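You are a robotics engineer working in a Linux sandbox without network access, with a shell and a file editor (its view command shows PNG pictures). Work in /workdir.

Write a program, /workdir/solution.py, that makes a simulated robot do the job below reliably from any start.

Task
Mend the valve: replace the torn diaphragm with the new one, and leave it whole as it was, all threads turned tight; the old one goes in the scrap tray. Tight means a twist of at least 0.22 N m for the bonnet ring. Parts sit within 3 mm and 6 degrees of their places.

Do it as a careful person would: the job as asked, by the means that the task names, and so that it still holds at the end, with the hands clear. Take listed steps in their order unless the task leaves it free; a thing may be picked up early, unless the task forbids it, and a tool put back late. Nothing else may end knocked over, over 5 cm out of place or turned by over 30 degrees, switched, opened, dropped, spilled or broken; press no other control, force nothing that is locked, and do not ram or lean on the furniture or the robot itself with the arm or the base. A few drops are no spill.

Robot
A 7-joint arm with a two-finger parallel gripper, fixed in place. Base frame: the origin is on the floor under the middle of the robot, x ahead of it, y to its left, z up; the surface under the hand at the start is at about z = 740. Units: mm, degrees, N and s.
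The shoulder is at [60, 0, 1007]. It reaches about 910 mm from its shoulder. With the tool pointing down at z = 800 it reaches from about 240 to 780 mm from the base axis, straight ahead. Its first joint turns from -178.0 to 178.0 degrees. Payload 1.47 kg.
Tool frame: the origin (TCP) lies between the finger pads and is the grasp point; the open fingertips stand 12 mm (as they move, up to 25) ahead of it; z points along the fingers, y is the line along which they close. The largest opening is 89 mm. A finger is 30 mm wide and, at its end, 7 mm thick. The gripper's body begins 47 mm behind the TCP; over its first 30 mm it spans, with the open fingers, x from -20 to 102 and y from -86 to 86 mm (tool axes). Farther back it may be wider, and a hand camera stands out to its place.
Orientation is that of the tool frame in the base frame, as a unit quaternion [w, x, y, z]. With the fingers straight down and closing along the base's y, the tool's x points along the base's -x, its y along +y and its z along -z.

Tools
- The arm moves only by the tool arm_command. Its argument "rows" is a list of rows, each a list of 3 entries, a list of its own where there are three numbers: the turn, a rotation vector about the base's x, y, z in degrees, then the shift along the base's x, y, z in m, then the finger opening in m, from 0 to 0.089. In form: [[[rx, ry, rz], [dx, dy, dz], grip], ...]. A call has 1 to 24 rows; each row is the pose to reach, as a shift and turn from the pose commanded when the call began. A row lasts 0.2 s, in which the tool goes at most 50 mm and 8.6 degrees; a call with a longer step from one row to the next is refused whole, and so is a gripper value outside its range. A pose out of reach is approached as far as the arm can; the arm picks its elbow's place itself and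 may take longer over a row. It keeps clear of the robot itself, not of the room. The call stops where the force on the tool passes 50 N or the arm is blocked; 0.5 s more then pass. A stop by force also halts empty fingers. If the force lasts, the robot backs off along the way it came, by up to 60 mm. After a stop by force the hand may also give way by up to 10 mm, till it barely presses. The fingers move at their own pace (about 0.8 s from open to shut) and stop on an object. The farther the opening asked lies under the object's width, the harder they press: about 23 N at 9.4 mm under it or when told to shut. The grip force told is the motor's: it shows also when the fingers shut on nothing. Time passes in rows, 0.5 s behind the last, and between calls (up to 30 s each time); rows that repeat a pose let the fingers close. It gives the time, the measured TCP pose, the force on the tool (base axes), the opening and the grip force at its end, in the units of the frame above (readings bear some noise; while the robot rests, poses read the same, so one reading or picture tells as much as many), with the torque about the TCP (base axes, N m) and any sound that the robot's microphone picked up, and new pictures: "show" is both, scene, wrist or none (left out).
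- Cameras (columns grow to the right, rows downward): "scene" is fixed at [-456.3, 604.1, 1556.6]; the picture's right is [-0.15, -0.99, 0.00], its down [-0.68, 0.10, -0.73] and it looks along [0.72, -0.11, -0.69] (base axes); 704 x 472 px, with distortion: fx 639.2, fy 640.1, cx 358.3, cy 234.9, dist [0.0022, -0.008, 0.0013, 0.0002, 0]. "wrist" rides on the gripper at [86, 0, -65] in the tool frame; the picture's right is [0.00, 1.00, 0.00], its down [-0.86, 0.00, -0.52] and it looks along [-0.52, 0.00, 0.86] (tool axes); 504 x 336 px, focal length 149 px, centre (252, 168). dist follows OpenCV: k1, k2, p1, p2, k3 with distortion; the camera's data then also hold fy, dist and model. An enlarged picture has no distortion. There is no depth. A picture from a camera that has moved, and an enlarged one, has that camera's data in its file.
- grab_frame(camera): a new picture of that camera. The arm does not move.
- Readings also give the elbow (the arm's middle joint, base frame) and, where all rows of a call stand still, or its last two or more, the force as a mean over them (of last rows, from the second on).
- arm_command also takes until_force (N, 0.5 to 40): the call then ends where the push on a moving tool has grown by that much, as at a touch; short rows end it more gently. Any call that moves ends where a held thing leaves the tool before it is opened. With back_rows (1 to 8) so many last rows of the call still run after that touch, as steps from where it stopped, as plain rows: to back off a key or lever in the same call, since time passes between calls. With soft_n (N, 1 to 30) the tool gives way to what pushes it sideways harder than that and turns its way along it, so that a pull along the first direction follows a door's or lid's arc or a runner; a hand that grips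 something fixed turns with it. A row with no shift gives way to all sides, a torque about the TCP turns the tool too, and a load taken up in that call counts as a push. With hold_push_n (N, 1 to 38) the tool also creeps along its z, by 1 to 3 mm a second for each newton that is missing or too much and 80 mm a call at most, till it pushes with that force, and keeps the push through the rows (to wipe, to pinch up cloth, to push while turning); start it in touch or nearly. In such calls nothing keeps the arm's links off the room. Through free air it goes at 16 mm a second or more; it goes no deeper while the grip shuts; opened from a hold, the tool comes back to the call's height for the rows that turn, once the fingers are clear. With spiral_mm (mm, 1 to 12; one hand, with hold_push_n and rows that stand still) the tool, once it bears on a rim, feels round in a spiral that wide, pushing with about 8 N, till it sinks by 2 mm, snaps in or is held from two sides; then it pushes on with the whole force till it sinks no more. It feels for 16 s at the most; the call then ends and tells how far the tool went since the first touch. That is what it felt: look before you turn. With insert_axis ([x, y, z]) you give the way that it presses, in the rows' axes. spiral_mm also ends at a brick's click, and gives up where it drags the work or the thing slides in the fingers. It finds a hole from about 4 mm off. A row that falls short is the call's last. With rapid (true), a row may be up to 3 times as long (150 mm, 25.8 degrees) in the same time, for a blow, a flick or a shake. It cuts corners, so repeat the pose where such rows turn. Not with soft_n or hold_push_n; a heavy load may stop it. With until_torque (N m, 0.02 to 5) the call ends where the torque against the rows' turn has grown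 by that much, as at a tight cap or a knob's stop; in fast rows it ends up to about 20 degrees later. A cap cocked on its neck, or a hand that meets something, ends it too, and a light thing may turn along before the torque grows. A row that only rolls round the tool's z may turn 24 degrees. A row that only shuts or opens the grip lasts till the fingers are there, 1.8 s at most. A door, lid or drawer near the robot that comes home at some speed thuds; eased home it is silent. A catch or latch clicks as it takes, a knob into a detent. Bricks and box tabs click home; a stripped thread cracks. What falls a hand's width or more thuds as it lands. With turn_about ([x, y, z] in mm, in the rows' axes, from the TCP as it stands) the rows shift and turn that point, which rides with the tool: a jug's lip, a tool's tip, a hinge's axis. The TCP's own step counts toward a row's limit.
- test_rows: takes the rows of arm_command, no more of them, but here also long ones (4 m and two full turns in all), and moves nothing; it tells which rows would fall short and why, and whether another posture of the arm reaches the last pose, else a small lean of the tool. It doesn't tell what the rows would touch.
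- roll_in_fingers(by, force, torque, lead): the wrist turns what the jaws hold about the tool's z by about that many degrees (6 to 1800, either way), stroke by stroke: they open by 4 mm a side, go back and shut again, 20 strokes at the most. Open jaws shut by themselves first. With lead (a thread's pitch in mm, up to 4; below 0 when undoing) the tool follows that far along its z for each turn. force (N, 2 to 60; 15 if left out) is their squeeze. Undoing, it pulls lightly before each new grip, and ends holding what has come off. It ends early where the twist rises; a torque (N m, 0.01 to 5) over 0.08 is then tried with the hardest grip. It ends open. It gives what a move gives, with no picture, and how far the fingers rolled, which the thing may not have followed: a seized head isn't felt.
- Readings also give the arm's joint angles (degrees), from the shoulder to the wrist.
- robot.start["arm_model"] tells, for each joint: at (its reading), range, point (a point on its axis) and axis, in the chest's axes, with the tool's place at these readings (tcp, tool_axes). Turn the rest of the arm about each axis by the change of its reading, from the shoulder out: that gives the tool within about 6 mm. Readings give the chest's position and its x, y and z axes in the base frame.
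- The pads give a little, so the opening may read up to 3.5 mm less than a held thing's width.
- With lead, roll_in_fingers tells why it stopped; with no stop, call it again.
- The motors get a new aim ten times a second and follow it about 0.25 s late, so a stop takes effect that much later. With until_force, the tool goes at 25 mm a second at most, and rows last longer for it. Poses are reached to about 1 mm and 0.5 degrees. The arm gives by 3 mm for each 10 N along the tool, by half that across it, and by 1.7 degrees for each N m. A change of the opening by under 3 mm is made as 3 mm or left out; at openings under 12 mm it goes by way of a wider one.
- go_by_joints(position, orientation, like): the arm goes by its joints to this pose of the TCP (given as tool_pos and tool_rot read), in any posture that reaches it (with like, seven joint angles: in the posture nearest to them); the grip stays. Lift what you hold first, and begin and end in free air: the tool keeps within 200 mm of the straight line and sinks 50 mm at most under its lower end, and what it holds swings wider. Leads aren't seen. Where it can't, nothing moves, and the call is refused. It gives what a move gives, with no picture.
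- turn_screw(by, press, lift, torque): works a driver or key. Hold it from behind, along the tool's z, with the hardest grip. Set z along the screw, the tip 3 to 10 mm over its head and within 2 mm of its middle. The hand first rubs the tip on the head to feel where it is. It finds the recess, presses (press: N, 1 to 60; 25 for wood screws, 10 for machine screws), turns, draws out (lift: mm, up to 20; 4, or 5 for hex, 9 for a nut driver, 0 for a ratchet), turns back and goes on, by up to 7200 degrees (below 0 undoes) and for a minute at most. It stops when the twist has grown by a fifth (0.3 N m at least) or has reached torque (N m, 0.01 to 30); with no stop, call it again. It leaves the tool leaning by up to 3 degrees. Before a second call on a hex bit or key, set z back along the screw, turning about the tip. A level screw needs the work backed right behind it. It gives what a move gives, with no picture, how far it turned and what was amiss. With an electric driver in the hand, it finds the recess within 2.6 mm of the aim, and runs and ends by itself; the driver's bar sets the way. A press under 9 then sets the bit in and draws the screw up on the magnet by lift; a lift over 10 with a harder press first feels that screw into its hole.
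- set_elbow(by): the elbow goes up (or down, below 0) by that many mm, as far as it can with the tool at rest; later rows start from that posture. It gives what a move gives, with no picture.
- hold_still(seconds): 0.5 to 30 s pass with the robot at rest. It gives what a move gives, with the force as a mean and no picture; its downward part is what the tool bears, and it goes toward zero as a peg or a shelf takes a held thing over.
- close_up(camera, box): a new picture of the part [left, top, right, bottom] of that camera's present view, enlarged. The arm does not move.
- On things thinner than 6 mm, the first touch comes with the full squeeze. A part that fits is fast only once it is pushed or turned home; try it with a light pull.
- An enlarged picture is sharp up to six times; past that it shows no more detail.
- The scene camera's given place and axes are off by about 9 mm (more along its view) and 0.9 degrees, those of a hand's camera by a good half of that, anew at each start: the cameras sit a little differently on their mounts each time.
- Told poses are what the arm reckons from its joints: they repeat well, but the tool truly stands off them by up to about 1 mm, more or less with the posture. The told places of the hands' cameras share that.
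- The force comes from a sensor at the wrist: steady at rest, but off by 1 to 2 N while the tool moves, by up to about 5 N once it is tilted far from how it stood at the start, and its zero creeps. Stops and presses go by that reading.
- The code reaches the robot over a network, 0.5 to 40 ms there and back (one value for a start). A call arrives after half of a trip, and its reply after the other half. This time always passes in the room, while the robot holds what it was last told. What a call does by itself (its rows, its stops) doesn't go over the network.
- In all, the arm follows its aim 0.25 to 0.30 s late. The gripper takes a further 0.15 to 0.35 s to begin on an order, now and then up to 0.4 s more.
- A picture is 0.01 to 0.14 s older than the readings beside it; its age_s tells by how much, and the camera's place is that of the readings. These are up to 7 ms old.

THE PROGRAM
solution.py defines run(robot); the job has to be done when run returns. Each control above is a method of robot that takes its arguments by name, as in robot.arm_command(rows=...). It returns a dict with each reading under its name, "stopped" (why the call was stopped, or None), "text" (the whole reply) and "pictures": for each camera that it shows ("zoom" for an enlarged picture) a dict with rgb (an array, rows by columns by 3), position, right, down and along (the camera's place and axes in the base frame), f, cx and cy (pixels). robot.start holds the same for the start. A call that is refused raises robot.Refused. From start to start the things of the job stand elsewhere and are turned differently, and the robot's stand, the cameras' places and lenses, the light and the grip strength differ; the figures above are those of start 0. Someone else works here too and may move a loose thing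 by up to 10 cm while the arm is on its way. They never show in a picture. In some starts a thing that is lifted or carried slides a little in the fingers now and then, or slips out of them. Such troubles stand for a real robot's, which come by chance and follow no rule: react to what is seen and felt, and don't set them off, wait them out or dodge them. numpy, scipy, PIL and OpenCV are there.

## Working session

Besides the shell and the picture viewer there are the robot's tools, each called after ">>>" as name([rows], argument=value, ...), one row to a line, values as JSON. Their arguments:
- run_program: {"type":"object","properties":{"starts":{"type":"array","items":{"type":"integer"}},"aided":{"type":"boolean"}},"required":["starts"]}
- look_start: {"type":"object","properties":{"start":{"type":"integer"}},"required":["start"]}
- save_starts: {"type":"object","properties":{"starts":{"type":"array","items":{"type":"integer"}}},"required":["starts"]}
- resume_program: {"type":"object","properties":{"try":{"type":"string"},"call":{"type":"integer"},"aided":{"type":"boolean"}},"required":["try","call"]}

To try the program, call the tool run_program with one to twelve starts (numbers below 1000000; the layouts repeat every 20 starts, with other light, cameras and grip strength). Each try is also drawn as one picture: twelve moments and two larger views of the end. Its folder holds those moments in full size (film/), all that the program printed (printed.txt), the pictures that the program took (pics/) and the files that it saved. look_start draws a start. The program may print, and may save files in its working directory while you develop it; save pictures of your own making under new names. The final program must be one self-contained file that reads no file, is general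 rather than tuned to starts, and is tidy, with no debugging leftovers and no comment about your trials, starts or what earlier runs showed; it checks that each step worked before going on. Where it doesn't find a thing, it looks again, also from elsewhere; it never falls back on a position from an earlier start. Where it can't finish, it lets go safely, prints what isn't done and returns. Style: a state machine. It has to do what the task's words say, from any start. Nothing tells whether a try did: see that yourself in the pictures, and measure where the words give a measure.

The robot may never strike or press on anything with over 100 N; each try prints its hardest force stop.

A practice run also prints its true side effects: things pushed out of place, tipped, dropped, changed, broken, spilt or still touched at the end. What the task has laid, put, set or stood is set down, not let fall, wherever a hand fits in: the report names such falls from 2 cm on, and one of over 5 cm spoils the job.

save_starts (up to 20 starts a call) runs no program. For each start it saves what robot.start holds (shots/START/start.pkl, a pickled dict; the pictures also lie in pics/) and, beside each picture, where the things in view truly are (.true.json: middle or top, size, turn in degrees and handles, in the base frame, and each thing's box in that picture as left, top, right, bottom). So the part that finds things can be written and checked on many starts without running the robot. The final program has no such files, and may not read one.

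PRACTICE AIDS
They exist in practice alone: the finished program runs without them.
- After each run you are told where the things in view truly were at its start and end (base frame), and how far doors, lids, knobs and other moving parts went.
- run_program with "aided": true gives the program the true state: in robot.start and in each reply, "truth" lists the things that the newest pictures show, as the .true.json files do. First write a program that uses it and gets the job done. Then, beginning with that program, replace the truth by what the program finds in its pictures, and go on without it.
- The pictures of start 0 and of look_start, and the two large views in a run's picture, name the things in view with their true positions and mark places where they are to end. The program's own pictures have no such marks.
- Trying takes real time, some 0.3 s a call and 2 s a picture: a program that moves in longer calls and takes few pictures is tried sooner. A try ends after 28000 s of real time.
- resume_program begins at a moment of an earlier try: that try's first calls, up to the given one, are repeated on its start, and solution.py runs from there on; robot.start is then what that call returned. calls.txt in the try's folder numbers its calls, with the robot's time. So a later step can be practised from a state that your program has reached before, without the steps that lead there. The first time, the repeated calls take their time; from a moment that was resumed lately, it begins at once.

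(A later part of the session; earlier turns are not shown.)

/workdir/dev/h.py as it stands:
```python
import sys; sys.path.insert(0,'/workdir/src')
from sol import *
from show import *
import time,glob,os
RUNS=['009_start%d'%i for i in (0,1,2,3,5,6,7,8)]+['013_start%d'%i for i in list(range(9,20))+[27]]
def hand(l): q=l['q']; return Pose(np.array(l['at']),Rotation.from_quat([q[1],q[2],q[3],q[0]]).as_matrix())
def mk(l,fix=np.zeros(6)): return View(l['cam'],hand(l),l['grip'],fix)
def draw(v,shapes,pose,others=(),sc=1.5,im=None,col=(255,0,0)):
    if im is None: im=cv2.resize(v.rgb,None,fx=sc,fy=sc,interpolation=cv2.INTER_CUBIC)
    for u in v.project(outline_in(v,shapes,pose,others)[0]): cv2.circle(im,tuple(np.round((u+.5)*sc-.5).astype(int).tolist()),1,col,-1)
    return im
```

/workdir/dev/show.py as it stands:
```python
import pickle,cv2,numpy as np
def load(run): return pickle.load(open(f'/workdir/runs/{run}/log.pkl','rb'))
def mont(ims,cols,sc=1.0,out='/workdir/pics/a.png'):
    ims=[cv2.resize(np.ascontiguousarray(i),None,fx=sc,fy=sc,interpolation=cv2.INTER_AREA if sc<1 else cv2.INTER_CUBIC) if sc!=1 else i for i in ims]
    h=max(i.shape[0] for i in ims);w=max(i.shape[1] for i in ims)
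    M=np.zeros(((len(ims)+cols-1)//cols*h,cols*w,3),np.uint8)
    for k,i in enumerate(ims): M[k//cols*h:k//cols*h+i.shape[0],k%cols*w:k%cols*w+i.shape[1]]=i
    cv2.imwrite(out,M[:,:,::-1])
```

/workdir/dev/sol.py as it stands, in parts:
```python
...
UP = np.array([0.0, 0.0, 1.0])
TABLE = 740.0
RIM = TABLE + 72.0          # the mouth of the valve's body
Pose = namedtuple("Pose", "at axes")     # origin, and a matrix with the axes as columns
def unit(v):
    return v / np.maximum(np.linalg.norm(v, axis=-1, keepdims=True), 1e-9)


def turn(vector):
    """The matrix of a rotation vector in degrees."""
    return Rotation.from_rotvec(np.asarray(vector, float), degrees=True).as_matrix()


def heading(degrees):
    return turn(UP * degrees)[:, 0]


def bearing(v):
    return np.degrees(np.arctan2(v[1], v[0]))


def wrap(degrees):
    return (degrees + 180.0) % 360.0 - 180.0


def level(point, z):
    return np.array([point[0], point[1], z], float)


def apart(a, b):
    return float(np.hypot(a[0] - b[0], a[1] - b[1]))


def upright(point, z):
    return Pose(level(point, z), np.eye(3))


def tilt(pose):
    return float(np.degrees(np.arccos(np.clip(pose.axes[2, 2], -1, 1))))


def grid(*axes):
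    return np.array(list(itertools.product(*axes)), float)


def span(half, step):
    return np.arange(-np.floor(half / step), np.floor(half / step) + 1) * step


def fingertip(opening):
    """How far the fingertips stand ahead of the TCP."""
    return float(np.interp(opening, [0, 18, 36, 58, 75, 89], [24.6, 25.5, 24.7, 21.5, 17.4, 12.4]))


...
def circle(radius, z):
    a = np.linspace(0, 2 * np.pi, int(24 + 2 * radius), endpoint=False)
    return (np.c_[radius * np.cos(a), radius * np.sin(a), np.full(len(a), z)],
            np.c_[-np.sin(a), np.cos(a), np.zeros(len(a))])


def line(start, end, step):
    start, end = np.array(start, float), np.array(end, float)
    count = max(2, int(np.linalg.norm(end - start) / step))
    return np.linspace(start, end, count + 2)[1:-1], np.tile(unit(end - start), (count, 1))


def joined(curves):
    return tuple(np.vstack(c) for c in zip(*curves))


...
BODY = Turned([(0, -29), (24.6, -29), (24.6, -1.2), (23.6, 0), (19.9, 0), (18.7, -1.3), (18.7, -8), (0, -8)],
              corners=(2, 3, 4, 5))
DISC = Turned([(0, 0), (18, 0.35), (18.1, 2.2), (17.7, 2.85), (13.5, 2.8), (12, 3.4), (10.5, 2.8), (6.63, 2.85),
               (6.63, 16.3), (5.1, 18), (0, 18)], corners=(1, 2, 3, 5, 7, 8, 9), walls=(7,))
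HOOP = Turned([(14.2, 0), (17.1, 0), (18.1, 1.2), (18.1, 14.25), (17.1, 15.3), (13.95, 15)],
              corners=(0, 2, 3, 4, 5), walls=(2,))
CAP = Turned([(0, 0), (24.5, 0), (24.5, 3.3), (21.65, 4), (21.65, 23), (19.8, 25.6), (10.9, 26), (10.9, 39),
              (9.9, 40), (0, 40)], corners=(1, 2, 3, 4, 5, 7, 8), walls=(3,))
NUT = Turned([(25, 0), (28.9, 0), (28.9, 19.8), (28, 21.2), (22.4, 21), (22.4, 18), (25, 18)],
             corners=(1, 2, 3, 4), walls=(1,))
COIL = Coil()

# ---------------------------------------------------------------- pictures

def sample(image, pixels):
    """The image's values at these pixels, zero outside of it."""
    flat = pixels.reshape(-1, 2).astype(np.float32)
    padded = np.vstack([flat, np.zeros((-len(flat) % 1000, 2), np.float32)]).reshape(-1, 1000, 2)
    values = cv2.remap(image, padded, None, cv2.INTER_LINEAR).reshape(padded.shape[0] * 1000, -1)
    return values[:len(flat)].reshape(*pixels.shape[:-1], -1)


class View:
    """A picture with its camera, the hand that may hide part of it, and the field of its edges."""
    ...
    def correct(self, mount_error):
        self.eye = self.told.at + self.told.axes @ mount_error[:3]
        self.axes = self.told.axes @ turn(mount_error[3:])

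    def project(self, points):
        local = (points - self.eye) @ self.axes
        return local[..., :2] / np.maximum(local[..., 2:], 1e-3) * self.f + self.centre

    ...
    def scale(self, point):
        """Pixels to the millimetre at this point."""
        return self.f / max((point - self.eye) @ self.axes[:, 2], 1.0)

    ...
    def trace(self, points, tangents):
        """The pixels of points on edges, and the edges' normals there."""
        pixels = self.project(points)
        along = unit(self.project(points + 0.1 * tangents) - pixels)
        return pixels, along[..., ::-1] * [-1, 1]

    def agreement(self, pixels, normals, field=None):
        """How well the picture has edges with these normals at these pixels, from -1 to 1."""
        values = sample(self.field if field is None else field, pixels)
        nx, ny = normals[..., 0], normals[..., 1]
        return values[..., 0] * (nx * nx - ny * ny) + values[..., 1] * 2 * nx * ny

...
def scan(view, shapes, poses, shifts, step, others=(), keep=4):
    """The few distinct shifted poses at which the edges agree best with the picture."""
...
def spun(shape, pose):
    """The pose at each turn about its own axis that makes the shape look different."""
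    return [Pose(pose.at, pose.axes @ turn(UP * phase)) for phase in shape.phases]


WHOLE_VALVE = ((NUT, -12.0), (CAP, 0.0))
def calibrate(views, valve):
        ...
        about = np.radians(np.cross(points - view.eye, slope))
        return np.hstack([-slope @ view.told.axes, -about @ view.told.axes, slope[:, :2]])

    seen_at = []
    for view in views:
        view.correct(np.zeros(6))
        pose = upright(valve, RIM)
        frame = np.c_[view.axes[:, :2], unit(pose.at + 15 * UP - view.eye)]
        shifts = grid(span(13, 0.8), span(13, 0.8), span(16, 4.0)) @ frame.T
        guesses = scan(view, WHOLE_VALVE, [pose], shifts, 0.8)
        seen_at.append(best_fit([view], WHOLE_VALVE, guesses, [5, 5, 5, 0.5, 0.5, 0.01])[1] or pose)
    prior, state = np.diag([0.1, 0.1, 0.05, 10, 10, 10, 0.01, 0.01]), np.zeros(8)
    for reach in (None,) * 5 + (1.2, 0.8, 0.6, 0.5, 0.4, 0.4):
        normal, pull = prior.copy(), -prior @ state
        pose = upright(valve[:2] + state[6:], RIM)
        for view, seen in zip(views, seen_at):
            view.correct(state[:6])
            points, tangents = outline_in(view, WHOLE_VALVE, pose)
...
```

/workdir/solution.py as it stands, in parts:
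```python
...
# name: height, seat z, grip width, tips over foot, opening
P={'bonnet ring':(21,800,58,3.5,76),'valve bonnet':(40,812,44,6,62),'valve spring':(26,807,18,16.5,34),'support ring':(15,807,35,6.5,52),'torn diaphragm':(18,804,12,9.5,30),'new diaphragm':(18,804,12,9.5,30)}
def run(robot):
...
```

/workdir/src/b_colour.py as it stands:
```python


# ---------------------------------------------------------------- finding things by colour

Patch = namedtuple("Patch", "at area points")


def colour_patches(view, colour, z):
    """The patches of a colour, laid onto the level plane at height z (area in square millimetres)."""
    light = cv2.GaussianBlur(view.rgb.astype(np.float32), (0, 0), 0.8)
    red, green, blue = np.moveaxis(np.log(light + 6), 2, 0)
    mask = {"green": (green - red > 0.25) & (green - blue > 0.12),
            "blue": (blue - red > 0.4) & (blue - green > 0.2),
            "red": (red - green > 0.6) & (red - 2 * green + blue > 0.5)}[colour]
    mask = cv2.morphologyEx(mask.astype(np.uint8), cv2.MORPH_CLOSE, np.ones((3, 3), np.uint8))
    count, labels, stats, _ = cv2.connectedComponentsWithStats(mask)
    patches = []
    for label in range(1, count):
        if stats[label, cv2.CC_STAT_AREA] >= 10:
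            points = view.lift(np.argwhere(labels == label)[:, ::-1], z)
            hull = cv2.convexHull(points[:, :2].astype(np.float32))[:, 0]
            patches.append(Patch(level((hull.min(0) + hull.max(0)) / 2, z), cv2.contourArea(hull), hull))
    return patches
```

```bash
cd /workdir/src; cat > c_arm.py <<'E'


# ---------------------------------------------------------------- the arm

SHOULDER = np.array([60.0, 0.0, 1007.0])
WIDE = 89.0


class Trouble(Exception):
    """A step went wrong in a way that a fresh look may mend."""


class Aim(namedtuple("Aim", "at yaw lean")):
    """A pose of the hand: yaw is the bearing of its camera's side, and lean raises that side."""

    @property
    def axes(self):
        return turn(UP * self.yaw) @ turn([0, -self.lean, 0]) @ np.diag([1.0, -1.0, -1.0])

    def raised(self, by):
        return self._replace(at=self.at + by * UP)

    def reach(self):
        return np.linalg.norm(self.at - 247 * self.axes[:, 2] - SHOULDER)


def wrist_zero(point):
    """The yaw at which the last joint stands in the middle of its range."""
    return bearing(point - SHOULDER)


def clearance(aim, opening, obstacles):
    """The least distance from these points to the hand and to the room it sweeps on its way in."""
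    local = (obstacles - aim.at) @ aim.axes
    local[:, 1] = np.abs(local[:, 1])
    pad, tip = opening / 2, fingertip(opening)
    boxes = (((-15, pad), (15, pad + 8), tip), ((-15, pad), (15, pad + 18), tip - 16),
             ((-18, pad), (18, pad + 42), -12), ((-22, -70), (22, 70), -45), ((0, -50), (104, 50), -45),
             ((-45, -45), (45, 45), -90))
    gaps = []
    for low, high, end in boxes:
        outside = np.c_[np.maximum(low - local[:, :2], local[:, :2] - high), local[:, 2] - end]
        gaps.append(np.linalg.norm(np.maximum(outside, 0), axis=1) + np.minimum(outside.max(1), 0))
    return float(np.min(gaps))


class Arm:
    def __init__(self, robot):
        self.robot = robot
        self.opening = WIDE
        self.mount_error = np.zeros(6)
        self.take(robot.start)
        self.lens = View(robot.start["pictures"]["wrist"], self.hand, self.width)
        self.mount = Pose((self.lens.eye - self.hand.at) @ self.hand.axes, self.hand.axes.T @ self.lens.axes)

    def take(self, reply):
        """Keeps the readings of a reply and returns why the call stopped, if it did."""
        w, x, y, z = reply["tool_rot"]
        self.hand = Pose(np.array(reply["tool_pos"], float), Rotation.from_quat([x, y, z, w]).as_matrix())
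        self.width, self.force = reply["grip_width"], np.array(reply["force"], float)
        rough = wrist_zero(self.hand.at) - reply["joint angles"][6]
        yaw = rough + wrap(bearing(self.hand.axes[:, 1]) + 90 - rough)
        self.aim = Aim(self.hand.at, yaw, np.degrees(np.arctan2(self.hand.axes[2, 0], -self.hand.axes[2, 2])))
        return reply["stopped"]

    def follow(self, way, **guards):
        """Runs through poses, the first of which is the present one."""
        for first in range(0, len(way) - 1, 24):
            base = way[first]
            rows = [[Rotation.from_matrix(axes @ base.axes.T).as_rotvec(degrees=True).tolist(),
                     ((at - base.at) / 1000).tolist(), self.opening / 1000] for at, axes in way[first + 1:first + 25]]
            stopped = self.take(self.robot.arm_command(rows=rows, **guards))
            if stopped:
                return stopped
        return None

    def move(self, aim, step=40.0, **guards):
        """Goes to a pose through free air; a stop or a shortfall is trouble."""
        start = self.aim
        count = int(max(np.linalg.norm(aim.at - start.at) / step,
                        np.hypot(aim.yaw - start.yaw, aim.lean - start.lean) / 7)) + 1
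        askew = Rotation.from_matrix(self.hand.axes @ start.axes.T).as_rotvec(degrees=True)
        way = []
        for share in np.r_[np.linspace(0, 1, count + 1), 1]:
            between = Aim(*(a + share * (b - a) for a, b in zip(start, aim)))
            way.append(Pose(between.at, turn((1 - share) * askew) @ between.axes))
        stopped = self.follow(way, **guards)
        if stopped or np.linalg.norm(self.hand.at - aim.at) > 6:
            raise Trouble(stopped or "the arm fell short of its aim")

    def shift(self, by, step=40.0, **guards):
        """Shifts the hand as it is turned and returns why it stopped, if it did."""
        count = max(1, int(np.ceil(np.linalg.norm(by) / step)))
        return self.follow([Pose(share * by, np.eye(3)) for share in np.linspace(0, 1, count + 1)], **guards)

    def settle(self, aim, within=0.25):
        """Goes to a pose and edges about until the reading is that close to it sideways."""
        self.move(aim, step=10)
        sent, errors = np.zeros(3), []
        for count in range(12):
            if apart(self.hand.at, aim.at) < within + 0.015 * count:
                break
            errors.append(self.hand.at - aim.at - sent)
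            wanted = -np.mean(errors, axis=0) + min(0.2 * count, 0.45) * heading(137 * count)
            self.shift(wanted - sent)
            sent = wanted

    def set_fingers(self, opening):
        self.opening = float(np.clip(opening, 0, WIDE))
        self.follow([Pose(np.zeros(3), np.eye(3))] * 4)

    def roll(self, **arguments):
        """Turns what is between the fingers, stroke by stroke, and returns why it stopped."""
        stopped = self.take(self.robot.roll_in_fingers(**arguments))
        self.opening = min(self.width, WIDE)
        return stopped or ""

    def wait(self, seconds):
        self.take(self.robot.hold_still(seconds=seconds))

    def look(self, point, half):
        """An enlarged picture from the hand that shows at least half millimetres round a point."""
        lens = self.lens
        lens.told = Pose(self.hand.at + self.hand.axes @ self.mount.at, self.hand.axes @ self.mount.axes)
        lens.correct(self.mount_error)
        extent = np.clip(half * lens.scale(point) / lens.size[1], 1 / 12, 1 / 2) * lens.size
        middle = np.clip(lens.project(point), extent, lens.size - extent)
        box = np.round(np.r_[middle - extent, middle + extent]).astype(int).tolist()
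        picture = self.robot.close_up(camera="wrist", box=box)["pictures"]["zoom"]
        return View(picture, self.hand, self.width, self.mount_error)

    def look_from_room(self):
        return View(self.robot.grab_frame(camera="scene")["pictures"]["scene"])
E
cat > d_job.py <<'E'


# ---------------------------------------------------------------- the job

HIGH = 1060.0               # the hand clears everything on the table from here
BOARD = TABLE + 12.0
TRAY_FLOOR = TABLE + 4.0
THREAD_LEAD = 3.8
TIGHTENING_TWIST = 0.35     # N m, with a margin over the 0.22 that count as tight
FOUND = 0.33                # the least quality of a fit that counts as having seen the part


class Unfinished(Exception):
    """The job can't go on."""


class Part:
    """seat: height of its foot in the valve; entry: where the fit gets close on the way down;
    width: the opening that holds it; hold: the fingertips' height over its foot."""

    def __init__(self, name, shape, seat, entry, width, hold, colour=None):
        self.name, self.shape, self.colour = name, shape, colour
        self.seat, self.entry, self.width, self.hold = RIM + seat, RIM + entry, width, hold
        self.radius, self.height = shape.outline.max(0)
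        self.shapes = ((shape, 0.0),)
        self.spin = 30.0 if len(shape.phases) > 1 else 0.01
        self.pose = None
        self.in_valve = False

    def middle(self):
        return self.pose.at + self.pose.axes[:, 2] * self.height / 2

    def skin(self):
        points = joined([circle(r, z) for r, z in self.shape.outline if r > 0])[0][::3]
        return points @ self.pose.axes.T + self.pose.at


class Mender:
    """A state machine: each state does one thing, checks it and returns the next state."""

    def __init__(self, robot):
        self.arm = Arm(robot)
        self.first_views = [self.arm.lens, View(robot.start["pictures"]["scene"])]
        self.ring = Part("bonnet ring", NUT, -12, 8, 57.5, 3.5, "green")
        self.bonnet = Part("bonnet", CAP, 0, 10, 42.8, 6.0)
        self.spring = Part("spring", COIL, -5, 10, 18.2, 16.5)
        self.support = Part("support ring", HOOP, -5, 0, 35.7, 6.5)
        self.torn = Part("torn diaphragm", DISC, -8, 0, 10.8, 9.5)
        self.new = Part("new diaphragm", DISC, -8, 0, 10.8, 9.5, "blue")
        upper = [self.ring, self.bonnet, self.spring, self.support]
        self.parts = upper + [self.torn, self.new]
        self.steps = ([(part, "table") for part in upper] + [(self.torn, "tray")]
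                      + [(part, "valve") for part in [self.new] + upper[::-1]])
        self.tries = 0
        self.valve = self.frame = self.yaw = None     # the valve's axis, the bench's axes, the hand's usual yaw
        self.tray = self.overview = self.tiles = None
        self.plan = self.grasp = None                 # the planned grip; the held part's pose in the hand

    @property
    def part(self):
        return self.steps[0][0]

    @property
    def goal(self):
        return self.steps[0][1]

    def run(self):
        state = self.find_valve
        try:
            while state:
                try:
                    state = state()
                except (Trouble, self.arm.robot.Refused) as trouble:
                    print(f"{state.__name__}: {trouble}")
                    self.count_try(str(trouble))
                    state = self.recover
        except Unfinished as reason:
            self.give_up(reason)

    def count_try(self, reason):
        self.tries += 1
        if self.tries > 10:
            raise Unfinished(f"{self.part.name}: {reason}")

    # ------------------------------------------------------------ the bench

    def on_bench(self, away, left, z):
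        return level(self.valve + self.frame @ [away, left, 0], z)

    def obstacles(self, leave_out=None):
        """Points on all that the hand has to keep clear of."""
        fixed = [grid([-45, 45], span(135, 7.5), [BOARD]), grid(span(45, 7.5), [-135, 135], [BOARD]),
                 grid([-18, 0, 18], span(135, 7.5), [TABLE + 52]), circle(25, RIM)[0],
                 grid([-18, 0, 18], [-95, -78, -60, 60, 78, 95], [RIM + 10]), grid([120], span(500, 10), [1005])]
        points = [np.vstack(fixed) @ self.frame.T + level(self.valve, 0)]
        if self.tray is not None:
            rim = cv2.boxPoints(cv2.minAreaRect(self.tray.points))
            points += [line(level(a, TABLE + 20), level(b, TABLE + 20), 7)[0] for a, b in zip(rim, np.roll(rim, 1, 0))]
        return np.vstack(points + [p.skin() for p in self.parts if p.pose is not None and p is not leave_out])

    def around(self, part):
        """What may hide a part in the valve."""
        return [(BODY, upright(self.valve, RIM))] + [(p.shape, p.pose) for p in self.parts
                                                     if p.in_valve and p is not part]

    def travel_height(self):
        top = max([RIM + 16] + [p.pose.at[2] + p.height for p in self.parts if p.in_valve])
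        return top + 10 + max(26.0, self.grasp.at[2] + 4 if self.grasp else 0)

    def travel(self, aim):
        """Up, across above everything near the valve, and down to a pose."""
        arm, height = self.arm, self.travel_height()
        if apart(arm.aim.at, aim.at) > 8 or abs(arm.aim.yaw - aim.yaw) > 10:
            if arm.aim.at[2] < height - 2:
                arm.move(arm.aim._replace(at=level(arm.aim.at, height)), step=25)
            arm.move(aim._replace(at=level(aim.at, max(height, aim.at[2]))), step=30)
        if np.linalg.norm(arm.aim.at - aim.at) > 1.5:
            arm.move(aim, step=25)

    def yaws_at(self, point):
        zero = wrist_zero(point)
        return [min(self.yaw, zero + 158)] + list(zero + np.arange(-22, 159, 10))

    def best_aim(self, options, opening, obstacles):
        """Of these poses, the one in reach that is clearest and most like the usual one, with its cost."""
        height = self.travel_height()
        rated = [(abs(aim.yaw - self.yaw) / 30 + abs(aim.lean) + max(0, 10 - clearance(aim, opening, obstacles)), aim)
                 for aim in options if max(aim.reach(), aim._replace(at=level(aim.at, height)).reach()) < 714]
        return min(rated, key=lambda item: item[0], default=(np.inf, None))

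    def free_spot(self, part):
        """The nearest plain piece of table with room for the part and for the hand."""
        obstacles = self.obstacles(part)
        others = [p.pose.at for p in self.parts if p.pose is not None and p is not part]
        busy = (np.linalg.norm(self.overview.field, axis=2) > 0.5).astype(np.float32)
        patch = np.array([p for p in grid(span(45, 3), span(45, 3), [0]) if np.hypot(p[0], p[1]) < 45])
        rated = []
        for away, left in grid([-155, -125, -95, -50, 0], span(320, 15)):
            spot = self.on_bench(away, left, TABLE)
            aim = Aim(spot + UP * (part.hold + fingertip(part.width)), self.yaws_at(spot)[0], 0.0)
            low = obstacles[obstacles[:, 2] < 1000]
            if (300 < apart(spot, SHOULDER) < 680 and all(apart(spot, other) > 84 for other in others)
                    and np.hypot(*(low - spot)[:, :2].T).min() > 48 and clearance(aim, part.width + 18, obstacles) > 8
                    and not self.in_tray(spot, -10) and (abs(away) > 45 or abs(left) > 135)):
                clutter = sample(busy, self.overview.project(spot + patch)).mean()
                rated.append((np.hypot(away, left) + 2 * max(0, -95 - away) + 2000 * clutter
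                              + 2 * abs(aim.yaw - self.yaw), spot))
        if not rated:
            raise Unfinished(f"there is no room on the table for the {part.name}")
        return min(rated, key=lambda item: item[0])[1]

    def in_tray(self, point, margin):
        return (self.tray is not None and
                cv2.pointPolygonTest(self.tray.points, (float(point[0]), float(point[1])), True) > margin)

    # ------------------------------------------------------------ seeing

    def see_tray(self, view):
        patches = [p for p in colour_patches(view, "red", TABLE + 16) if 9000 < p.area < 20000 and self.in_front(p.at)]
        if patches:
            self.tray = min(patches, key=lambda p: abs(p.area - 13600))
        return bool(patches)

    def in_front(self, point):
        away, left, _ = (point - self.valve) @ self.frame
        return -260 < away < 135 and abs(left) < 520

    def see_standing(self, part, view, near, z, within):
        """The part standing upright at height z, near a point, as (quality, pose)."""
        step = max(0.9, within / 40)
        shifts = grid(span(within, step), span(within, step), [0])
        guesses = scan(view, part.shapes, spun(part.shape, upright(near, z)), shifts, step)
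        return best_fit([view], part.shapes, guesses, [5, 5, 0.01, 0.01, 0.01, part.spin])

    def see_in_valve(self, part, view):
        """The part in or on the valve, seated or not, as (quality, pose)."""
        others, seat = self.around(part), upright(self.valve, part.seat)
        freedom = [1.5, 1.5, 5, 8, 8, part.spin]
        shifts = grid(span(2.1, 0.7), span(2.1, 0.7), np.arange(-1.0, part.entry - part.seat + 3))
        best = best_fit([view], part.shapes, scan(view, part.shapes, spun(part.shape, seat), shifts, 0.7, others),
                        freedom, others)
        if best[0] < FOUND + 0.1 or not self.seated(part, best[1]):
            leaning = [pose for angle, side in itertools.product((0, 9, 18), range(0, 360, 45)) if angle or not side
                       for pose in spun(part.shape, Pose(seat.at, turn(angle * heading(side))))[::2]]
            shifts = grid(span(6, 1.2), span(6, 1.2), np.arange(0, part.entry - part.seat + 9, 1.5))
            guesses = scan(view, part.shapes, leaning, shifts, 1.2, others, keep=8)
            best = max(best, best_fit([view], part.shapes, guesses, freedom, others), key=lambda item: item[0])
        return best

    def seated(self, part, pose):
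        return abs(pose.at[2] - part.seat) < 2.2 and tilt(pose) < 3.5 and apart(pose.at, self.valve) < 3

    def see_seat(self, view):
        """Keeps the valve's axis up to date, since the arm's errors change with its posture."""
        shapes, others = ((BODY, 0.0),), [(p.shape, p.pose) for p in self.parts if p.in_valve]
        guesses = scan(view, shapes, [upright(self.valve, RIM)], grid(span(2, 0.4), span(2, 0.4), [0]), 0.4, others)
        seen, pose = best_fit([view], shapes, guesses, [2, 2, 0.01, 0.01, 0.01, 0.01], others)
        if seen > FOUND and not self.bonnet.in_valve:
            self.valve = self.valve + 0.5 * (pose.at - self.valve)

    def see_grasp(self):
        """Measures how the held part sits in the fingers; returns whether it sits as it should."""
        part, hand = self.part, self.arm.hand
        squash = hand.axes @ np.diag([1, 0.842 if part.shape is DISC else 1, 1]) @ hand.axes.T
        believed = Pose(hand.at + hand.axes @ self.grasp.at, hand.axes @ self.grasp.axes)
        middle = believed.at + believed.axes[:, 2] * part.height / 2
        view = self.arm.look(middle, max(35, part.radius + 14))
        others = self.around(part)[1:]
        poses = []
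        for pitch in (0, -10, 10, -20, 20):
            swing = turn(pitch * hand.axes[:, 1])
            pitched = Pose(middle + swing @ (believed.at - middle), swing @ believed.axes)
            poses += [Pose(at, squash @ axes) for at, axes in spun(part.shape, pitched)]
        shifts = grid(span(9, 0.75), span(0.8, 0.75), span(9, 1.0)) @ hand.axes.T
        guesses = scan(view, part.shapes, poses, shifts, 0.75, others, keep=6)
        guesses += scan(view, part.shapes, poses[:len(part.shape.phases)], shifts / 4, 0.3, others, keep=2)
        seen, pose = best_fit([view], part.shapes, guesses, [5, 1, 5, 1, 8, part.spin], others, hand.axes)
        if seen < FOUND - 0.05:
            raise Trouble(f"the {part.name} doesn't show in the fingers")
        pose = Pose(pose.at, np.linalg.solve(squash, pose.axes))
        ray = unit(middle - view.eye)
        slid = pose.at - believed.at
        pitch = np.degrees(np.linalg.norm(np.cross(pose.axes[:, 2], believed.axes[:, 2])))
        if pitch < 2 and abs(slid @ ray) < 2.2 and np.linalg.norm(np.cross(slid, ray)) < 1.5:
            centre = pose.at + pose.axes[:, 2] * part.height / 2
            centre -= (0.75 if part is self.spring else 0.4) * ((centre - middle) @ ray) * ray
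            pose = Pose(centre - believed.axes[:, 2] * part.height / 2, believed.axes)
        self.grasp = Pose((pose.at - hand.at) @ hand.axes, hand.axes.T @ pose.axes)
        sunk = self.grasp.at[2] - part.hold - fingertip(part.width)
        return abs(self.grasp.at[0]) < 5 and -2 < sunk < 3 and abs(self.pitch()) < 4

    def pitch(self):
        axis = self.grasp.axes[:, 2]
        return np.degrees(np.arctan2(axis[0], -axis[2]))

    def aim_to_put(self, foot, yaw):
        """The hand's pose that has the held part upright with its foot at that point."""
        aim = Aim(foot, yaw, self.pitch())
        return aim._replace(at=foot - aim.axes @ self.grasp.at)

    def foot(self):
        return self.arm.hand.at + self.arm.hand.axes @ self.grasp.at

    def holding(self):
        return self.grasp is not None and self.part.width - 4.5 < self.arm.width < self.part.width + 4

    def check_hold(self):
        if not self.holding():
            raise Trouble(f"the {self.part.name} has left the fingers")

    def go_to_overview(self, away=20, left=0, swing=0):
        self.arm.opening = WIDE
        at = self.on_bench(away, left, 1000)
        self.travel(Aim(at, min(bearing(self.frame[:, 0]) + 170 - swing, wrist_zero(at) + 158), 0.0))

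    def take_tiles(self):
        return [self.arm.look(self.on_bench(-45, left, TABLE), 150) for left in (0, 290, -290)]

    # ------------------------------------------------------------ states: finding out where things are

    def find_valve(self):
        arm, tried = self.arm, []
        if arm.aim.at[2] < HIGH:
            arm.move(arm.aim._replace(at=level(arm.aim.at, HIGH)))
        views = self.first_views
        for side in (30, 70, -10, 110, -50, None):
            patches = [p for view in views for p in colour_patches(view, "green", RIM)
                       if 600 < p.area < 7000 and 300 < apart(p.at, SHOULDER) < 750]
            for patch in sorted(patches, key=lambda p: abs(np.log(p.area / 3000))):
                if any(apart(patch.at, other) < 25 for other in tried):
                    continue
                tried.append(patch.at)
                zero = wrist_zero(patch.at)
                arm.move(Aim(level(patch.at - 70 * heading(zero), HIGH), zero + 150, 0.0))
                view = arm.look(patch.at, 90)
                guesses = scan(view, WHOLE_VALVE, [upright(patch.at, RIM)], grid(span(70, 1.5), span(70, 1.5), [0]), 1.5)
                seen, pose = best_fit([view], WHOLE_VALVE, guesses, [9, 9, 9, 0.01, 0.01, 0.01])
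                if seen > 0.3:
                    self.valve = view.lift(view.project(pose.at), RIM)
                    return self.calibrate
            if side is not None:
                arm.move(Aim(level(SHOULDER + 450 * heading(side), HIGH + 40), side + 150, 0.0))
                views = [arm.look(arm.hand.at, 1000), arm.look_from_room()]
        raise Unfinished("the valve isn't to be seen")

    def calibrate(self):
        arm, views, zero = self.arm, [], wrist_zero(self.valve)
        arm.move(Aim(level(self.valve, 1000), zero + 155, 0.0))
        for height, half, yaws in ((930, 58, (155, 65)), (877, 42, (65, -25, -115, 155))):
            for yaw in yaws:
                arm.move(Aim(level(self.valve, height), zero + yaw, 0.0))
                views.append(arm.look(self.valve + 13 * UP, half))
            arm.mount_error, self.valve, seen = calibrate(views, self.valve)
            if min(seen) < 0.25:
                arm.mount_error = np.zeros(6)
                raise Trouble("the views of the valve don't agree")
        for part in self.parts[:-1]:
            part.pose, part.in_valve = upright(self.valve, part.seat), True
        return self.survey

    def survey(self):
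        """Finds the way the pipe runs, the tray and the new diaphragm, and keeps pictures of the bare table."""
        arm, zero = self.arm, wrist_zero(self.valve)
        arm.move(Aim(level(self.valve, 1000), zero + 155, 0.0))
        view = arm.look(level(self.valve, BOARD), 160)
        strip = np.array([p for p in grid(span(48, 2), span(135, 5), [TABLE + 20]) if abs(p[1]) > 35])
        ways = [turn(UP * (zero + swing)) for swing in span(90, 1.0)]
        self.frame = max(ways, key=lambda way: view.agreement(*view.trace(strip @ way.T + level(self.valve, 0),
                                                                          way[:, 1])).mean())
        self.yaw = min(bearing(self.frame[:, 0]) + 150, zero + 150)
        self.go_to_overview()
        self.tiles = self.take_tiles()
        self.look_over_table()
        return self.locate

    def look_over_table(self):
        """A wide look from where the hand is, which finds the tray and the new diaphragm as they lie now."""
        self.overview = self.arm.look(self.arm.hand.at, 1000)
        self.see_tray(self.overview)
        if not self.new.in_valve:
            patches = [p for p in colour_patches(self.overview, "blue", TABLE + 3)
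                       if 120 < p.area < 1600 and self.in_front(p.at)]
            if patches:
                self.new.pose = upright(max(patches, key=lambda p: p.area).at, TABLE)

    def search(self):
        """Looks over the whole table for a part that isn't where it was."""
        part, arm = self.part, self.arm
        near = self.valve if part.pose is None else part.pose.at
        part.pose, part.in_valve = None, False
        self.count_try("it isn't to be found")
        for away, left, swing in ((20, 0, 0), (-20, 170, 60), (-20, -170, 30)):
            self.go_to_overview(away, left, swing)
            views = self.take_tiles()
            places = []
            if part.colour:
                places += [p.at for view in views + [arm.look_from_room()]
                           for p in colour_patches(view, part.colour, TABLE + 6) if 120 < p.area < 4500]
            if left == 0:
                places += changes(self.tiles, views)
            tried = [p.middle() for p in self.parts if p.pose is not None and not p.in_valve]
            for place in [p for p in places if self.in_front(p)][:14]:
                if any(apart(place, other) < 22 for other in tried):
                    continue
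                tried.append(place)
                if self.see_loose(part, place):
                    return self.locate
        raise Unfinished(f"the {part.name} isn't to be found")

    def see_loose(self, part, place):
        away = ((place - self.valve) @ self.frame)[0]
        at = level(place - self.frame[:, 0] * max(0, away - 30), self.travel_height())
        at -= heading(wrist_zero(at)) * max(0, apart(at, SHOULDER) - 680)
        self.travel(Aim(at, self.yaws_at(at)[0], 0.0))
        view = self.arm.look(place, 70)
        seen, pose = max((self.see_standing(part, view, place, z, 35) for z in (TABLE, TRAY_FLOOR, BOARD)),
                         key=lambda item: item[0])
        if seen > FOUND:
            part.pose = pose
        return seen > FOUND

    def plan_grip(self, part):
        middle = part.pose.at + part.pose.axes[:, 2] * part.hold
        options = []
        for yaw, lean in itertools.product(self.yaws_at(middle), (0.0, -10.0, -20.0)):
            aim = Aim(middle, yaw, lean)
            options.append(aim._replace(at=middle - aim.axes[:, 2] * fingertip(part.width) - UP * lean / 10))
        if part.in_valve:
            return options[0]
        aim = self.best_aim(options, part.width + 18, self.obstacles(part))[1]
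        if aim is None:
            raise Unfinished(f"the {part.name} is out of reach")
        return aim

    def locate(self):
        """Goes over the part and looks until two looks agree on where it stands."""
        part, arm = self.part, self.arm
        if part.pose is None:
            return self.search
        arm.opening = part.width + 18
        for count in range(8):
            plan = self.plan_grip(part)
            low = max(part.pose.at[2] + part.height + 45, TABLE + 75)
            self.travel(plan._replace(at=level(plan.at, low if count or part.in_valve else self.travel_height())))
            if part.in_valve:
                view = arm.look(part.middle(), 40)
                seen, pose = self.see_in_valve(part, view)
            else:
                view = arm.look(part.middle(), 45 if count else 75)
                seen, pose = self.see_standing(part, view, part.pose.at, part.pose.at[2], 20 if count else 50)
            if seen < FOUND:
                arm.wait(2.0)
                return self.search
            moved, part.pose = apart(pose.at, part.pose.at), pose
            if part.in_valve:
                self.see_seat(view)
            if part.in_valve or (count and moved < 2):
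                self.plan = self.plan_grip(part)
                return self.grip
        raise Trouble(f"the {part.name} doesn't come to rest")

    # ------------------------------------------------------------ states: handling

    def grip(self):
        part, arm = self.part, self.arm
        arm.move(self.plan._replace(at=level(self.plan.at, arm.aim.at[2])))
        arm.move(self.plan.raised(3), step=10, until_force=6)
        arm.settle(self.plan.raised(3), 0.35)
        arm.shift(UP * (self.plan.at[2] - arm.hand.at[2]), until_force=4)
        hand = arm.hand
        arm.set_fingers(part.width - 14)
        self.grasp = Pose((part.pose.at - hand.at) @ hand.axes * [1, 0, 1], hand.axes.T @ part.pose.axes)
        if not self.holding():
            raise Trouble(f"the fingers missed the {part.name}")
        if part is self.ring and part.in_valve:
            return self.unscrew
        return self.lift

    def unscrew(self):
        for _ in range(2):
            self.arm.roll(by=-1200, force=min(30 + 10 * self.tries, 60), lead=-THREAD_LEAD)
            if self.holding():
                self.arm.opening = self.ring.width - 14
                return self.lift
        self.grasp = None
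        raise Trouble("the bonnet ring hasn't come off")

    def lift(self):
        part, arm = self.part, self.arm
        if arm.shift(UP * 30, step=10):
            raise Trouble(f"the lift of the {part.name} was stopped")
        self.check_hold()
        part.in_valve = False
        return {"table": self.park, "tray": self.discard, "valve": self.insert}[self.goal]

    def set_down(self, spot):
        """Lowers the held part onto the surface at a spot until it touches, and lets go."""
        arm = self.arm
        yaw = self.yaws_at(spot)[0]
        self.travel(self.aim_to_put(spot + 16 * UP, yaw))
        self.check_hold()
        self.see_grasp()
        arm.move(self.aim_to_put(spot + 5 * UP, yaw), step=5, until_force=3)
        touched = arm.shift(UP * -10, step=1, until_force=2)
        self.check_hold()
        if not touched:
            raise Trouble(f"the {self.part.name} met no surface")
        self.let_go(upright(self.foot(), spot[2]))

    def let_go(self, pose):
        part, arm = self.part, self.arm
        arm.set_fingers(part.width + 18)
        part.pose, self.grasp = pose, None
        arm.shift(UP * max(pose.at[2] + part.height + 45 - arm.hand.at[2], 30), step=20)
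        arm.wait(0.5)

    def park(self):
        self.set_down(self.free_spot(self.part))
        return self.check_standing

    def discard(self):
        arm = self.arm
        for away, left in ((None, None), (0, 0), (-20, -170), (-20, 170)):
            if away is None and self.tray is None:
                continue
            at = level(self.tray.at, 930) if away is None else self.on_bench(away, left, 1000)
            self.travel(Aim(at, self.yaws_at(at)[0], 0.0))
            self.check_hold()
            if self.see_tray(arm.look(at, 1000)):
                self.set_down(level(self.tray.at, TRAY_FLOOR))
                return self.check_standing
        raise Unfinished("the scrap tray isn't to be seen")

    def check_standing(self):
        part = self.part
        seen, pose = self.see_standing(part, self.arm.look(part.middle(), 45), part.pose.at, part.pose.at[2], 15)
        if seen < FOUND:
            return self.search
        part.pose = pose
        if self.goal == "valve" or (self.goal == "tray" and not self.in_tray(pose.at, 20)):
            return self.locate
        return self.next_step

    def insert(self):
        """Sets the held part over the valve and feels it in, trying again a little aside where it catches."""
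        part, arm = self.part, self.arm
        hover = RIM + 45 if part is self.ring else part.entry + 14
        self.travel(self.aim_to_put(level(self.valve, hover), self.yaw))
        for count in range(9):
            self.check_hold()
            if not self.see_grasp() and self.tries < 3:
                self.count_try("it keeps shifting in the fingers")
                return self.park
            axis = (self.valve + self.bonnet.pose.at) / 2 if part is self.ring else self.valve
            aside = min(0.6 * count, 0.5 + 0.1 * count) * heading(self.yaw + 180 * count + 45 * (count // 3))
            above = self.aim_to_put(level(axis + aside, part.entry + 2), self.yaw)
            arm.move(above.raised(1), step=5, until_force=4)
            arm.settle(above)
            lowest = RIM - 2 if part is self.ring else part.seat
            if not arm.shift(UP * -6, step=0.5, until_force=1.5):
                arm.shift(UP * (lowest - 3 - self.foot()[2]), step=0.7, until_force=2)
            self.check_hold()
            if self.foot()[2] < max(part.entry - 5.5, lowest + 2):
                part.in_valve = True
                if part is self.ring:
                    return self.tighten
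                self.let_go(upright(self.valve, part.seat))
                return self.check_seated
            arm.shift(UP * (part.entry + 6 - self.foot()[2]), step=5)
        raise Trouble(f"the {part.name} doesn't go in")

    def check_seated(self):
        part = self.part
        view = self.arm.look(part.middle(), 40)
        seen, pose = self.see_in_valve(part, view)
        if seen < FOUND:
            return self.search
        part.pose = pose
        if not self.seated(part, pose):
            raise Trouble(f"the {part.name} isn't seated")
        self.see_seat(view)
        return self.next_step

    def tighten(self):
        ring, arm = self.ring, self.arm
        self.grasp, ring.pose = None, upright(self.valve, ring.seat)
        for _ in range(4):
            stopped = arm.roll(by=1200, force=20, lead=THREAD_LEAD, torque=TIGHTENING_TWIST)
            if "torque asked" in stopped:
                break
        self.let_go(ring.pose)
        seen, pose = self.see_in_valve(ring, arm.look(ring.middle(), 42))
        if seen < FOUND:
            return self.search
        ring.pose = pose
        if "torque asked" not in stopped or not self.seated(ring, pose):
            raise Trouble("the bonnet ring isn't home")
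        return self.next_step

    def next_step(self):
        self.steps.pop(0)
        self.tries = 0
        if self.steps:
            return self.locate
        self.go_to_overview()
        print("The valve is mended.")
        return None

    # ------------------------------------------------------------ states: when things go wrong

    def recover(self):
        arm = self.arm
        if self.frame is None:
            arm.shift(UP * max(0, HIGH - arm.hand.at[2]))
            self.first_views = [arm.look(arm.hand.at, 1000), arm.look_from_room()]
            return self.find_valve
        arm.wait(1.5)
        if self.holding():
            return self.lift
        lost = self.grasp is not None
        self.grasp = None
        arm.set_fingers(max(arm.width, self.part.width + 18))
        arm.shift(UP * max(0, self.travel_height() - arm.hand.at[2]), step=20)
        return self.search if lost and not self.part.in_valve else self.locate

    def give_up(self, reason):
        arm = self.arm
        try:
            if self.holding():
                arm.shift(UP * 30, step=10)
                self.set_down(self.free_spot(self.part))
        except (Trouble, Unfinished, arm.robot.Refused) as trouble:
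            print(f"While letting go: {trouble}")
            arm.shift(UP * (TABLE + 25 - arm.hand.at[2]), step=2, until_force=3)
        arm.set_fingers(min(arm.width + 20, WIDE))
        arm.shift(UP * max(0, 950 - arm.hand.at[2]))
        print(f"Stopped: {reason}. Not done: " + ", ".join(f"{p.name} to the {goal}" for p, goal in self.steps))


def run(robot):
    Mender(robot).run()
E
cat >> b_colour.py <<'E'


def changes(before, after):
    """The places on the table where the later views have edges that the earlier ones lack, strongest first."""
    found = []
    for old, new in zip(before, after):
        rows, columns = np.mgrid[:new.size[1], :new.size[0]]
        pixels = old.project(new.lift(np.dstack([columns, rows]), TABLE))
        known = cv2.dilate(sample(np.linalg.norm(old.field, axis=2), pixels)[..., 0], np.ones((5, 5), np.uint8))
        known[((pixels < 2) | (pixels > old.size - 3)).any(2)] = 1
        fresh = cv2.GaussianBlur(np.maximum(np.linalg.norm(new.field, axis=2) - known - 0.15, 0), (0, 0), 9)
        peaks = (fresh == cv2.dilate(fresh, np.ones((25, 25), np.uint8))) & (fresh > 0.008)
        found += [(fresh[row, column], new.lift([column, row], TABLE + 9)) for row, column in np.argwhere(peaks)]
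    return [place for _, place in sorted(found, key=lambda item: -item[0])]
E
python3 - <<'E'
s=open('a_vision.py').read()
s=s.replace("shifts = grid(span(13, 0.8), span(13, 0.8), span(16, 4.0)) @ frame.T\n        guesses = scan(view, WHOLE_VALVE, [pose], shifts, 0.8)","shifts = grid(span(30, 1.2), span(30, 1.2), span(20, 5.0)) @ frame.T\n        guesses = scan(view, WHOLE_VALVE, [pose], shifts, 1.2)")
s=s.replace("along = unit(self.project(points + 0.1 * tangents) - pixels)","along = unit(self.project(points + 0.1 * tangents) - pixels)")
open('a_vision.py','w').write(s)
E
cat > ../dev/harness.py <<'E'


# ===== DEV HARNESS =====
import pickle as _pk, builtins as _bi, time as _tm, traceback as _tb
_TR = open('trace.txt', 'w')
def _log(*a): _bi.print(*a, file=_TR, flush=True)
def print(*a): _bi.print(*a); _log('PRINT', *a)
class _Spy:
    def __init__(s, r):
        s._r = r; s.start = r.start; s.Refused = r.Refused; s.n = 0; s.T = {}; s.views = []; s.last = r.start; s.state = ''; s._truth(r.start)
    def _truth(s, o):
        s.now = {}
        for x in o.get('truth', []):
            if 'centre' in x: s.T[x['name']] = x; s.now[x['name']] = x
    def __getattr__(s, name):
        def call(**kw):
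            s.n += 1; o = getattr(s._r, name)(**kw); s._truth(o)
            if 'tool_pos' in o: s.last = o
            if name == 'close_up':
                c = {k: v for k, v in o['pictures']['zoom'].items() if k != 'rgb'}
                s.views.append(dict(n=s.n, tag=s.state, cam=c, truth=s.now, at=s.last['tool_pos'], q=s.last['tool_rot'], grip=s.last['grip_width'], fix=s.m.arm.mount_error.copy(), valve=s.m.valve))
                _log(f'  {s.n} look')
            elif 'tool_pos' in o:
                a = {k: v for k, v in kw.items() if k != 'rows'}
                r = kw.get('rows'); d = f"{len(r)}x{np.round(np.array(r[-1][1]) * 1000, 1).tolist()}" if r else ''
                snd = [l for l in o['text'].splitlines() if 'sound' in l or 'heard' in l]
                _log(f"  {s.n} t{o['time']:.0f} {name[:4]} {d} {a or ''} at{o['tool_pos']} F{o['force']} T{o['torque']} g{o['grip_width']} j7 {o['joint angles'][6]} {o.get('fingers rolled', '')} {(o['stopped'] or '')[:90]} {snd or ''}")
            return o
        return call
_NAMES = {'bonnet': 'valve bonnet', 'spring': 'valve spring'}
def _wrap(m, spy):
    def tr():
        if not m.steps: return ''
        x = spy.now.get(_NAMES.get(m.part.name, m.part.name)) or spy.T.get(_NAMES.get(m.part.name, m.part.name))
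        return f"TRUE {x['centre']} tilt {x['tilt']} yaw {x['yaw']}" if x else ''
    for name in 'find_valve calibrate survey search locate grip unscrew lift park discard check_standing insert check_seated tighten next_step recover stand_up check_all check_empty'.split():
        if hasattr(m, name):
            def f(g=getattr(m, name), name=name):
                spy.state = f"{name} {m.part.name if m.steps else ''}"; _log(f"STATE {spy.state} -> {m.goal if m.steps else ''} tries {m.tries} call {spy.n}"); return g()
            f.__name__ = name; setattr(m, name, f)
    for name in 'see_standing see_in_valve see_grasp see_seat see_lying see_resting'.split():
        if hasattr(m, name):
            def f(*a, g=getattr(m, name), name=name, **k):
                t = _tm.process_time(); r = g(*a, **k)
                if name == 'see_grasp': s = f"{r} grasp {m.grasp.at.round(2)} pitch {m.pitch():.1f} foot {m.foot().round(1)} q {_Q[0]:.2f}"
                elif name == 'see_seat': s = f"{m.valve.round(2)} q {_Q[0]:.2f}"
                else: s = f"q {r[0]:.2f} at {r[1].at.round(1)} tilt {tilt(r[1]):.1f}" if r[1] else 'none'
                _log(f"   {name} {s} {tr()} cpu {_tm.process_time() - t:.1f}"); return r
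            setattr(m, name, f)
_Q = [0]; _bf = best_fit
def best_fit(*a, **k):
    r = _bf(*a, **k); _Q[0] = r[0]; return r
_cal = calibrate
def calibrate(*a):
    r = _cal(*a); _log('   CAL', r[0].round(2), r[1].round(2), np.round(r[2], 2), 'lastq', round(_Q[0], 2)); return r
def run(robot):
    spy = _Spy(robot); m = Mender(spy); spy.m = m; _wrap(m, spy)
    if '_hook' in globals(): _hook(m, spy)
    try: m.run()
    except Exception: print(_tb.format_exc()[-900:])
    finally:
        _pk.dump(spy.views, open('views.pkl', 'wb'))
        _log('END', spy.n, 'calls', spy.last['time'], 's; frame', None if m.frame is None else bearing(m.frame[:, 0]))
E
cat > ../dev/mk.sh <<'E'
cd /workdir/src; cat [a-z]_*.py > /workdir/dev/sol.py
cat /workdir/dev/sol.py /workdir/dev/harness.py $1 > /workdir/solution.py; python3 -m py_compile /workdir/solution.py
E
sh ../dev/mk.sh; cd ../dev; cat > t4.py <<'E'
from h import *
cal=pickle.load(open('cal.pkl','rb'))
for r in RUNS:
    L=load(r); fix,V=cal[r]; ph=L[4]['truth']['bonnet ring']['yaw']+90
    view=mk(L[1],fix); zero=wrist_zero(V)
    strip = np.array([p for p in grid(span(48, 2), span(135, 5), [TABLE + 20]) if abs(p[1]) > 35])
    sc=[view.agreement(*view.trace(strip @ turn(UP*(zero+s)).T + level(V, 0), turn(UP*(zero+s))[:, 1])).mean() for s in span(90,1.)]
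    print(round(zero+span(90,1.)[np.argmax(sc)]-ph,1),round(float(max(sc)),2),end='; ')
E
python3 t4.py
```

```text
0.5 0.24; 0.4 0.23; -0.3 0.22; 0.3 0.23; 0.2 0.2; 0.9 0.19; 0.0 0.21; -0.1 0.23; 0.7 0.21; -0.2 0.23; 0.4 0.19; 1.0 0.21; -0.4 0.2; 0.0 0.2; 0.2 0.22; 0.4 0.19; 0.1 0.22; 0.0 0.25; 0.0 0.23; -0.0 0.18; 
```

>>> run_program(starts=[0,2,3,12], aided=true)

```text
start 0: the program ran to its end; ended at 515 s after 321 calls; force stops 0; side effects: none; picture: runs/014_start0/film.png
truly, at the start (base frame, mm): new diaphragm middle [140.0, 676.0, 749.0], turned -110.0 degrees; valve bonnet middle [219.0, 502.0, 832.0], turned -45.0 degrees; bonnet ring middle [219.0, 502.0, 811.0], turned -45.0 degrees; scrap tray top [396.0, 283.0, 744.0], turned -45.0 degrees; scrap tray middle [396.0, 283.0, 750.0], turned -45.0 degrees
truly, at the end (base frame, mm): valve bonnet middle [220.0, 502.0, 832.0], turned -45.0 degrees; bonnet ring middle [219.0, 502.0, 810.0], turned -49.0 degrees; torn diaphragm middle [396.0, 282.0, 753.0], turned -46.0 degrees; scrap tray top [396.0, 283.0, 744.0], turned -45.0 degrees; valve leaflet middle [218.0, 812.0, 873.0], turned -45.0 degrees; pickling jar leaflet middle [531.0, 503.0, 873.0], turned 135.0 degrees; scrap tray middle [396.0, 283.0, 750.0], turned -45.0 degrees
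The valve is mended.

start 2: the program ran to its end; ended at 562 s after 366 calls; force stops 0; side effects: none; picture: runs/014_start2/film.png
truly, at the start (base frame, mm): new diaphragm middle [367.0, 418.0, 749.0], turned -71.0 degrees; valve bonnet middle [510.0, 300.0, 832.0], turned -90.0 degrees; bonnet ring middle [510.0, 300.0, 811.0], turned -90.0 degrees; scrap tray top [480.0, 20.0, 744.0], turned -90.0 degrees
truly, at the end (base frame, mm): valve bonnet middle [509.0, 300.0, 832.0], turned -89.0 degrees; bonnet ring middle [510.0, 300.0, 810.0], turned -93.0 degrees; torn diaphragm middle [481.0, 20.0, 753.0], turned -90.0 degrees; scrap tray top [480.0, 20.0, 744.0], turned -90.0 degrees; valve leaflet middle [733.0, 524.0, 873.0], turned -90.0 degrees; pickling jar leaflet middle [731.0, 80.0, 873.0], turned 90.0 degrees; scrap tray middle [480.0, 20.0, 750.0], turned -90.0 degrees
The valve is mended.

start 3: the program ran to its end; ended at 992 s after 745 calls; force stops 0; side effects: none; picture: runs/014_start3/film.png
truly, at the start (base frame, mm): new diaphragm middle [55.0, 596.0, 749.0], turned -5.0 degrees; valve bonnet middle [219.0, 502.0, 832.0], turned -45.0 degrees; bonnet ring middle [219.0, 502.0, 811.0], turned -45.0 degrees; scrap tray top [133.0, 438.0, 744.0], turned -35.0 degrees; scrap tray middle [133.0, 438.0, 750.0], turned -35.0 degrees
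truly, at the end (base frame, mm): valve bonnet middle [219.0, 502.0, 832.0], turned -30.0 degrees; bonnet ring middle [219.0, 502.0, 821.0], turned 139.0 degrees; torn diaphragm middle [133.0, 441.0, 753.0], turned -45.0 degrees; scrap tray top [133.0, 438.0, 744.0], turned -35.0 degrees; scrap tray middle [133.0, 438.0, 750.0], turned -35.0 degrees; valve leaflet middle [218.0, 812.0, 873.0], turned -45.0 degrees; pickling jar leaflet middle [531.0, 503.0, 873.0], turned 135.0 degrees
tighten: the bonnet ring isn't home
tighten: the bonnet ring isn't home
tighten: the bonnet ring isn't home
tighten: the bonnet ring isn't home
tighten: the bonnet ring isn't home
tighten: the bonnet ring isn't home
tighten: the bonnet ring isn't home
tighten: the bonnet ring isn't home
tighten: the bonnet ring isn't home
tighten: the bonnet ring isn't home
Stopped: bonnet ring: the bonnet ring isn't home. Not done: bonnet ring to the valve

start 12: the program ran to its end; ended at 614 s after 331 calls; force stops 0; side effects: none; picture: runs/014_start12/film.png
truly, at the start (base frame, mm): new diaphragm middle [9.0, 556.0, 749.0], turned 116.0 degrees; valve bonnet middle [184.0, 537.0, 832.0], turned -45.0 degrees; bonnet ring middle [184.0, 537.0, 811.0], turned -45.0 degrees; scrap tray top [361.0, 318.0, 744.0], turned -45.0 degrees; valve leaflet middle [169.0, 832.0, 873.0], turned -46.0 degrees
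truly, at the end (base frame, mm): valve bonnet middle [184.0, 538.0, 832.0], turned -44.0 degrees; bonnet ring middle [184.0, 537.0, 810.0], turned -48.0 degrees; torn diaphragm middle [361.0, 318.0, 753.0], turned -46.0 degrees; scrap tray top [361.0, 318.0, 744.0], turned -45.0 degrees; valve leaflet middle [169.0, 832.0, 873.0], turned -46.0 degrees; pickling jar leaflet middle [496.0, 538.0, 873.0], turned 135.0 degrees; scrap tray middle [361.0, 318.0, 750.0], turned -45.0 degrees
The valve is mended.
```

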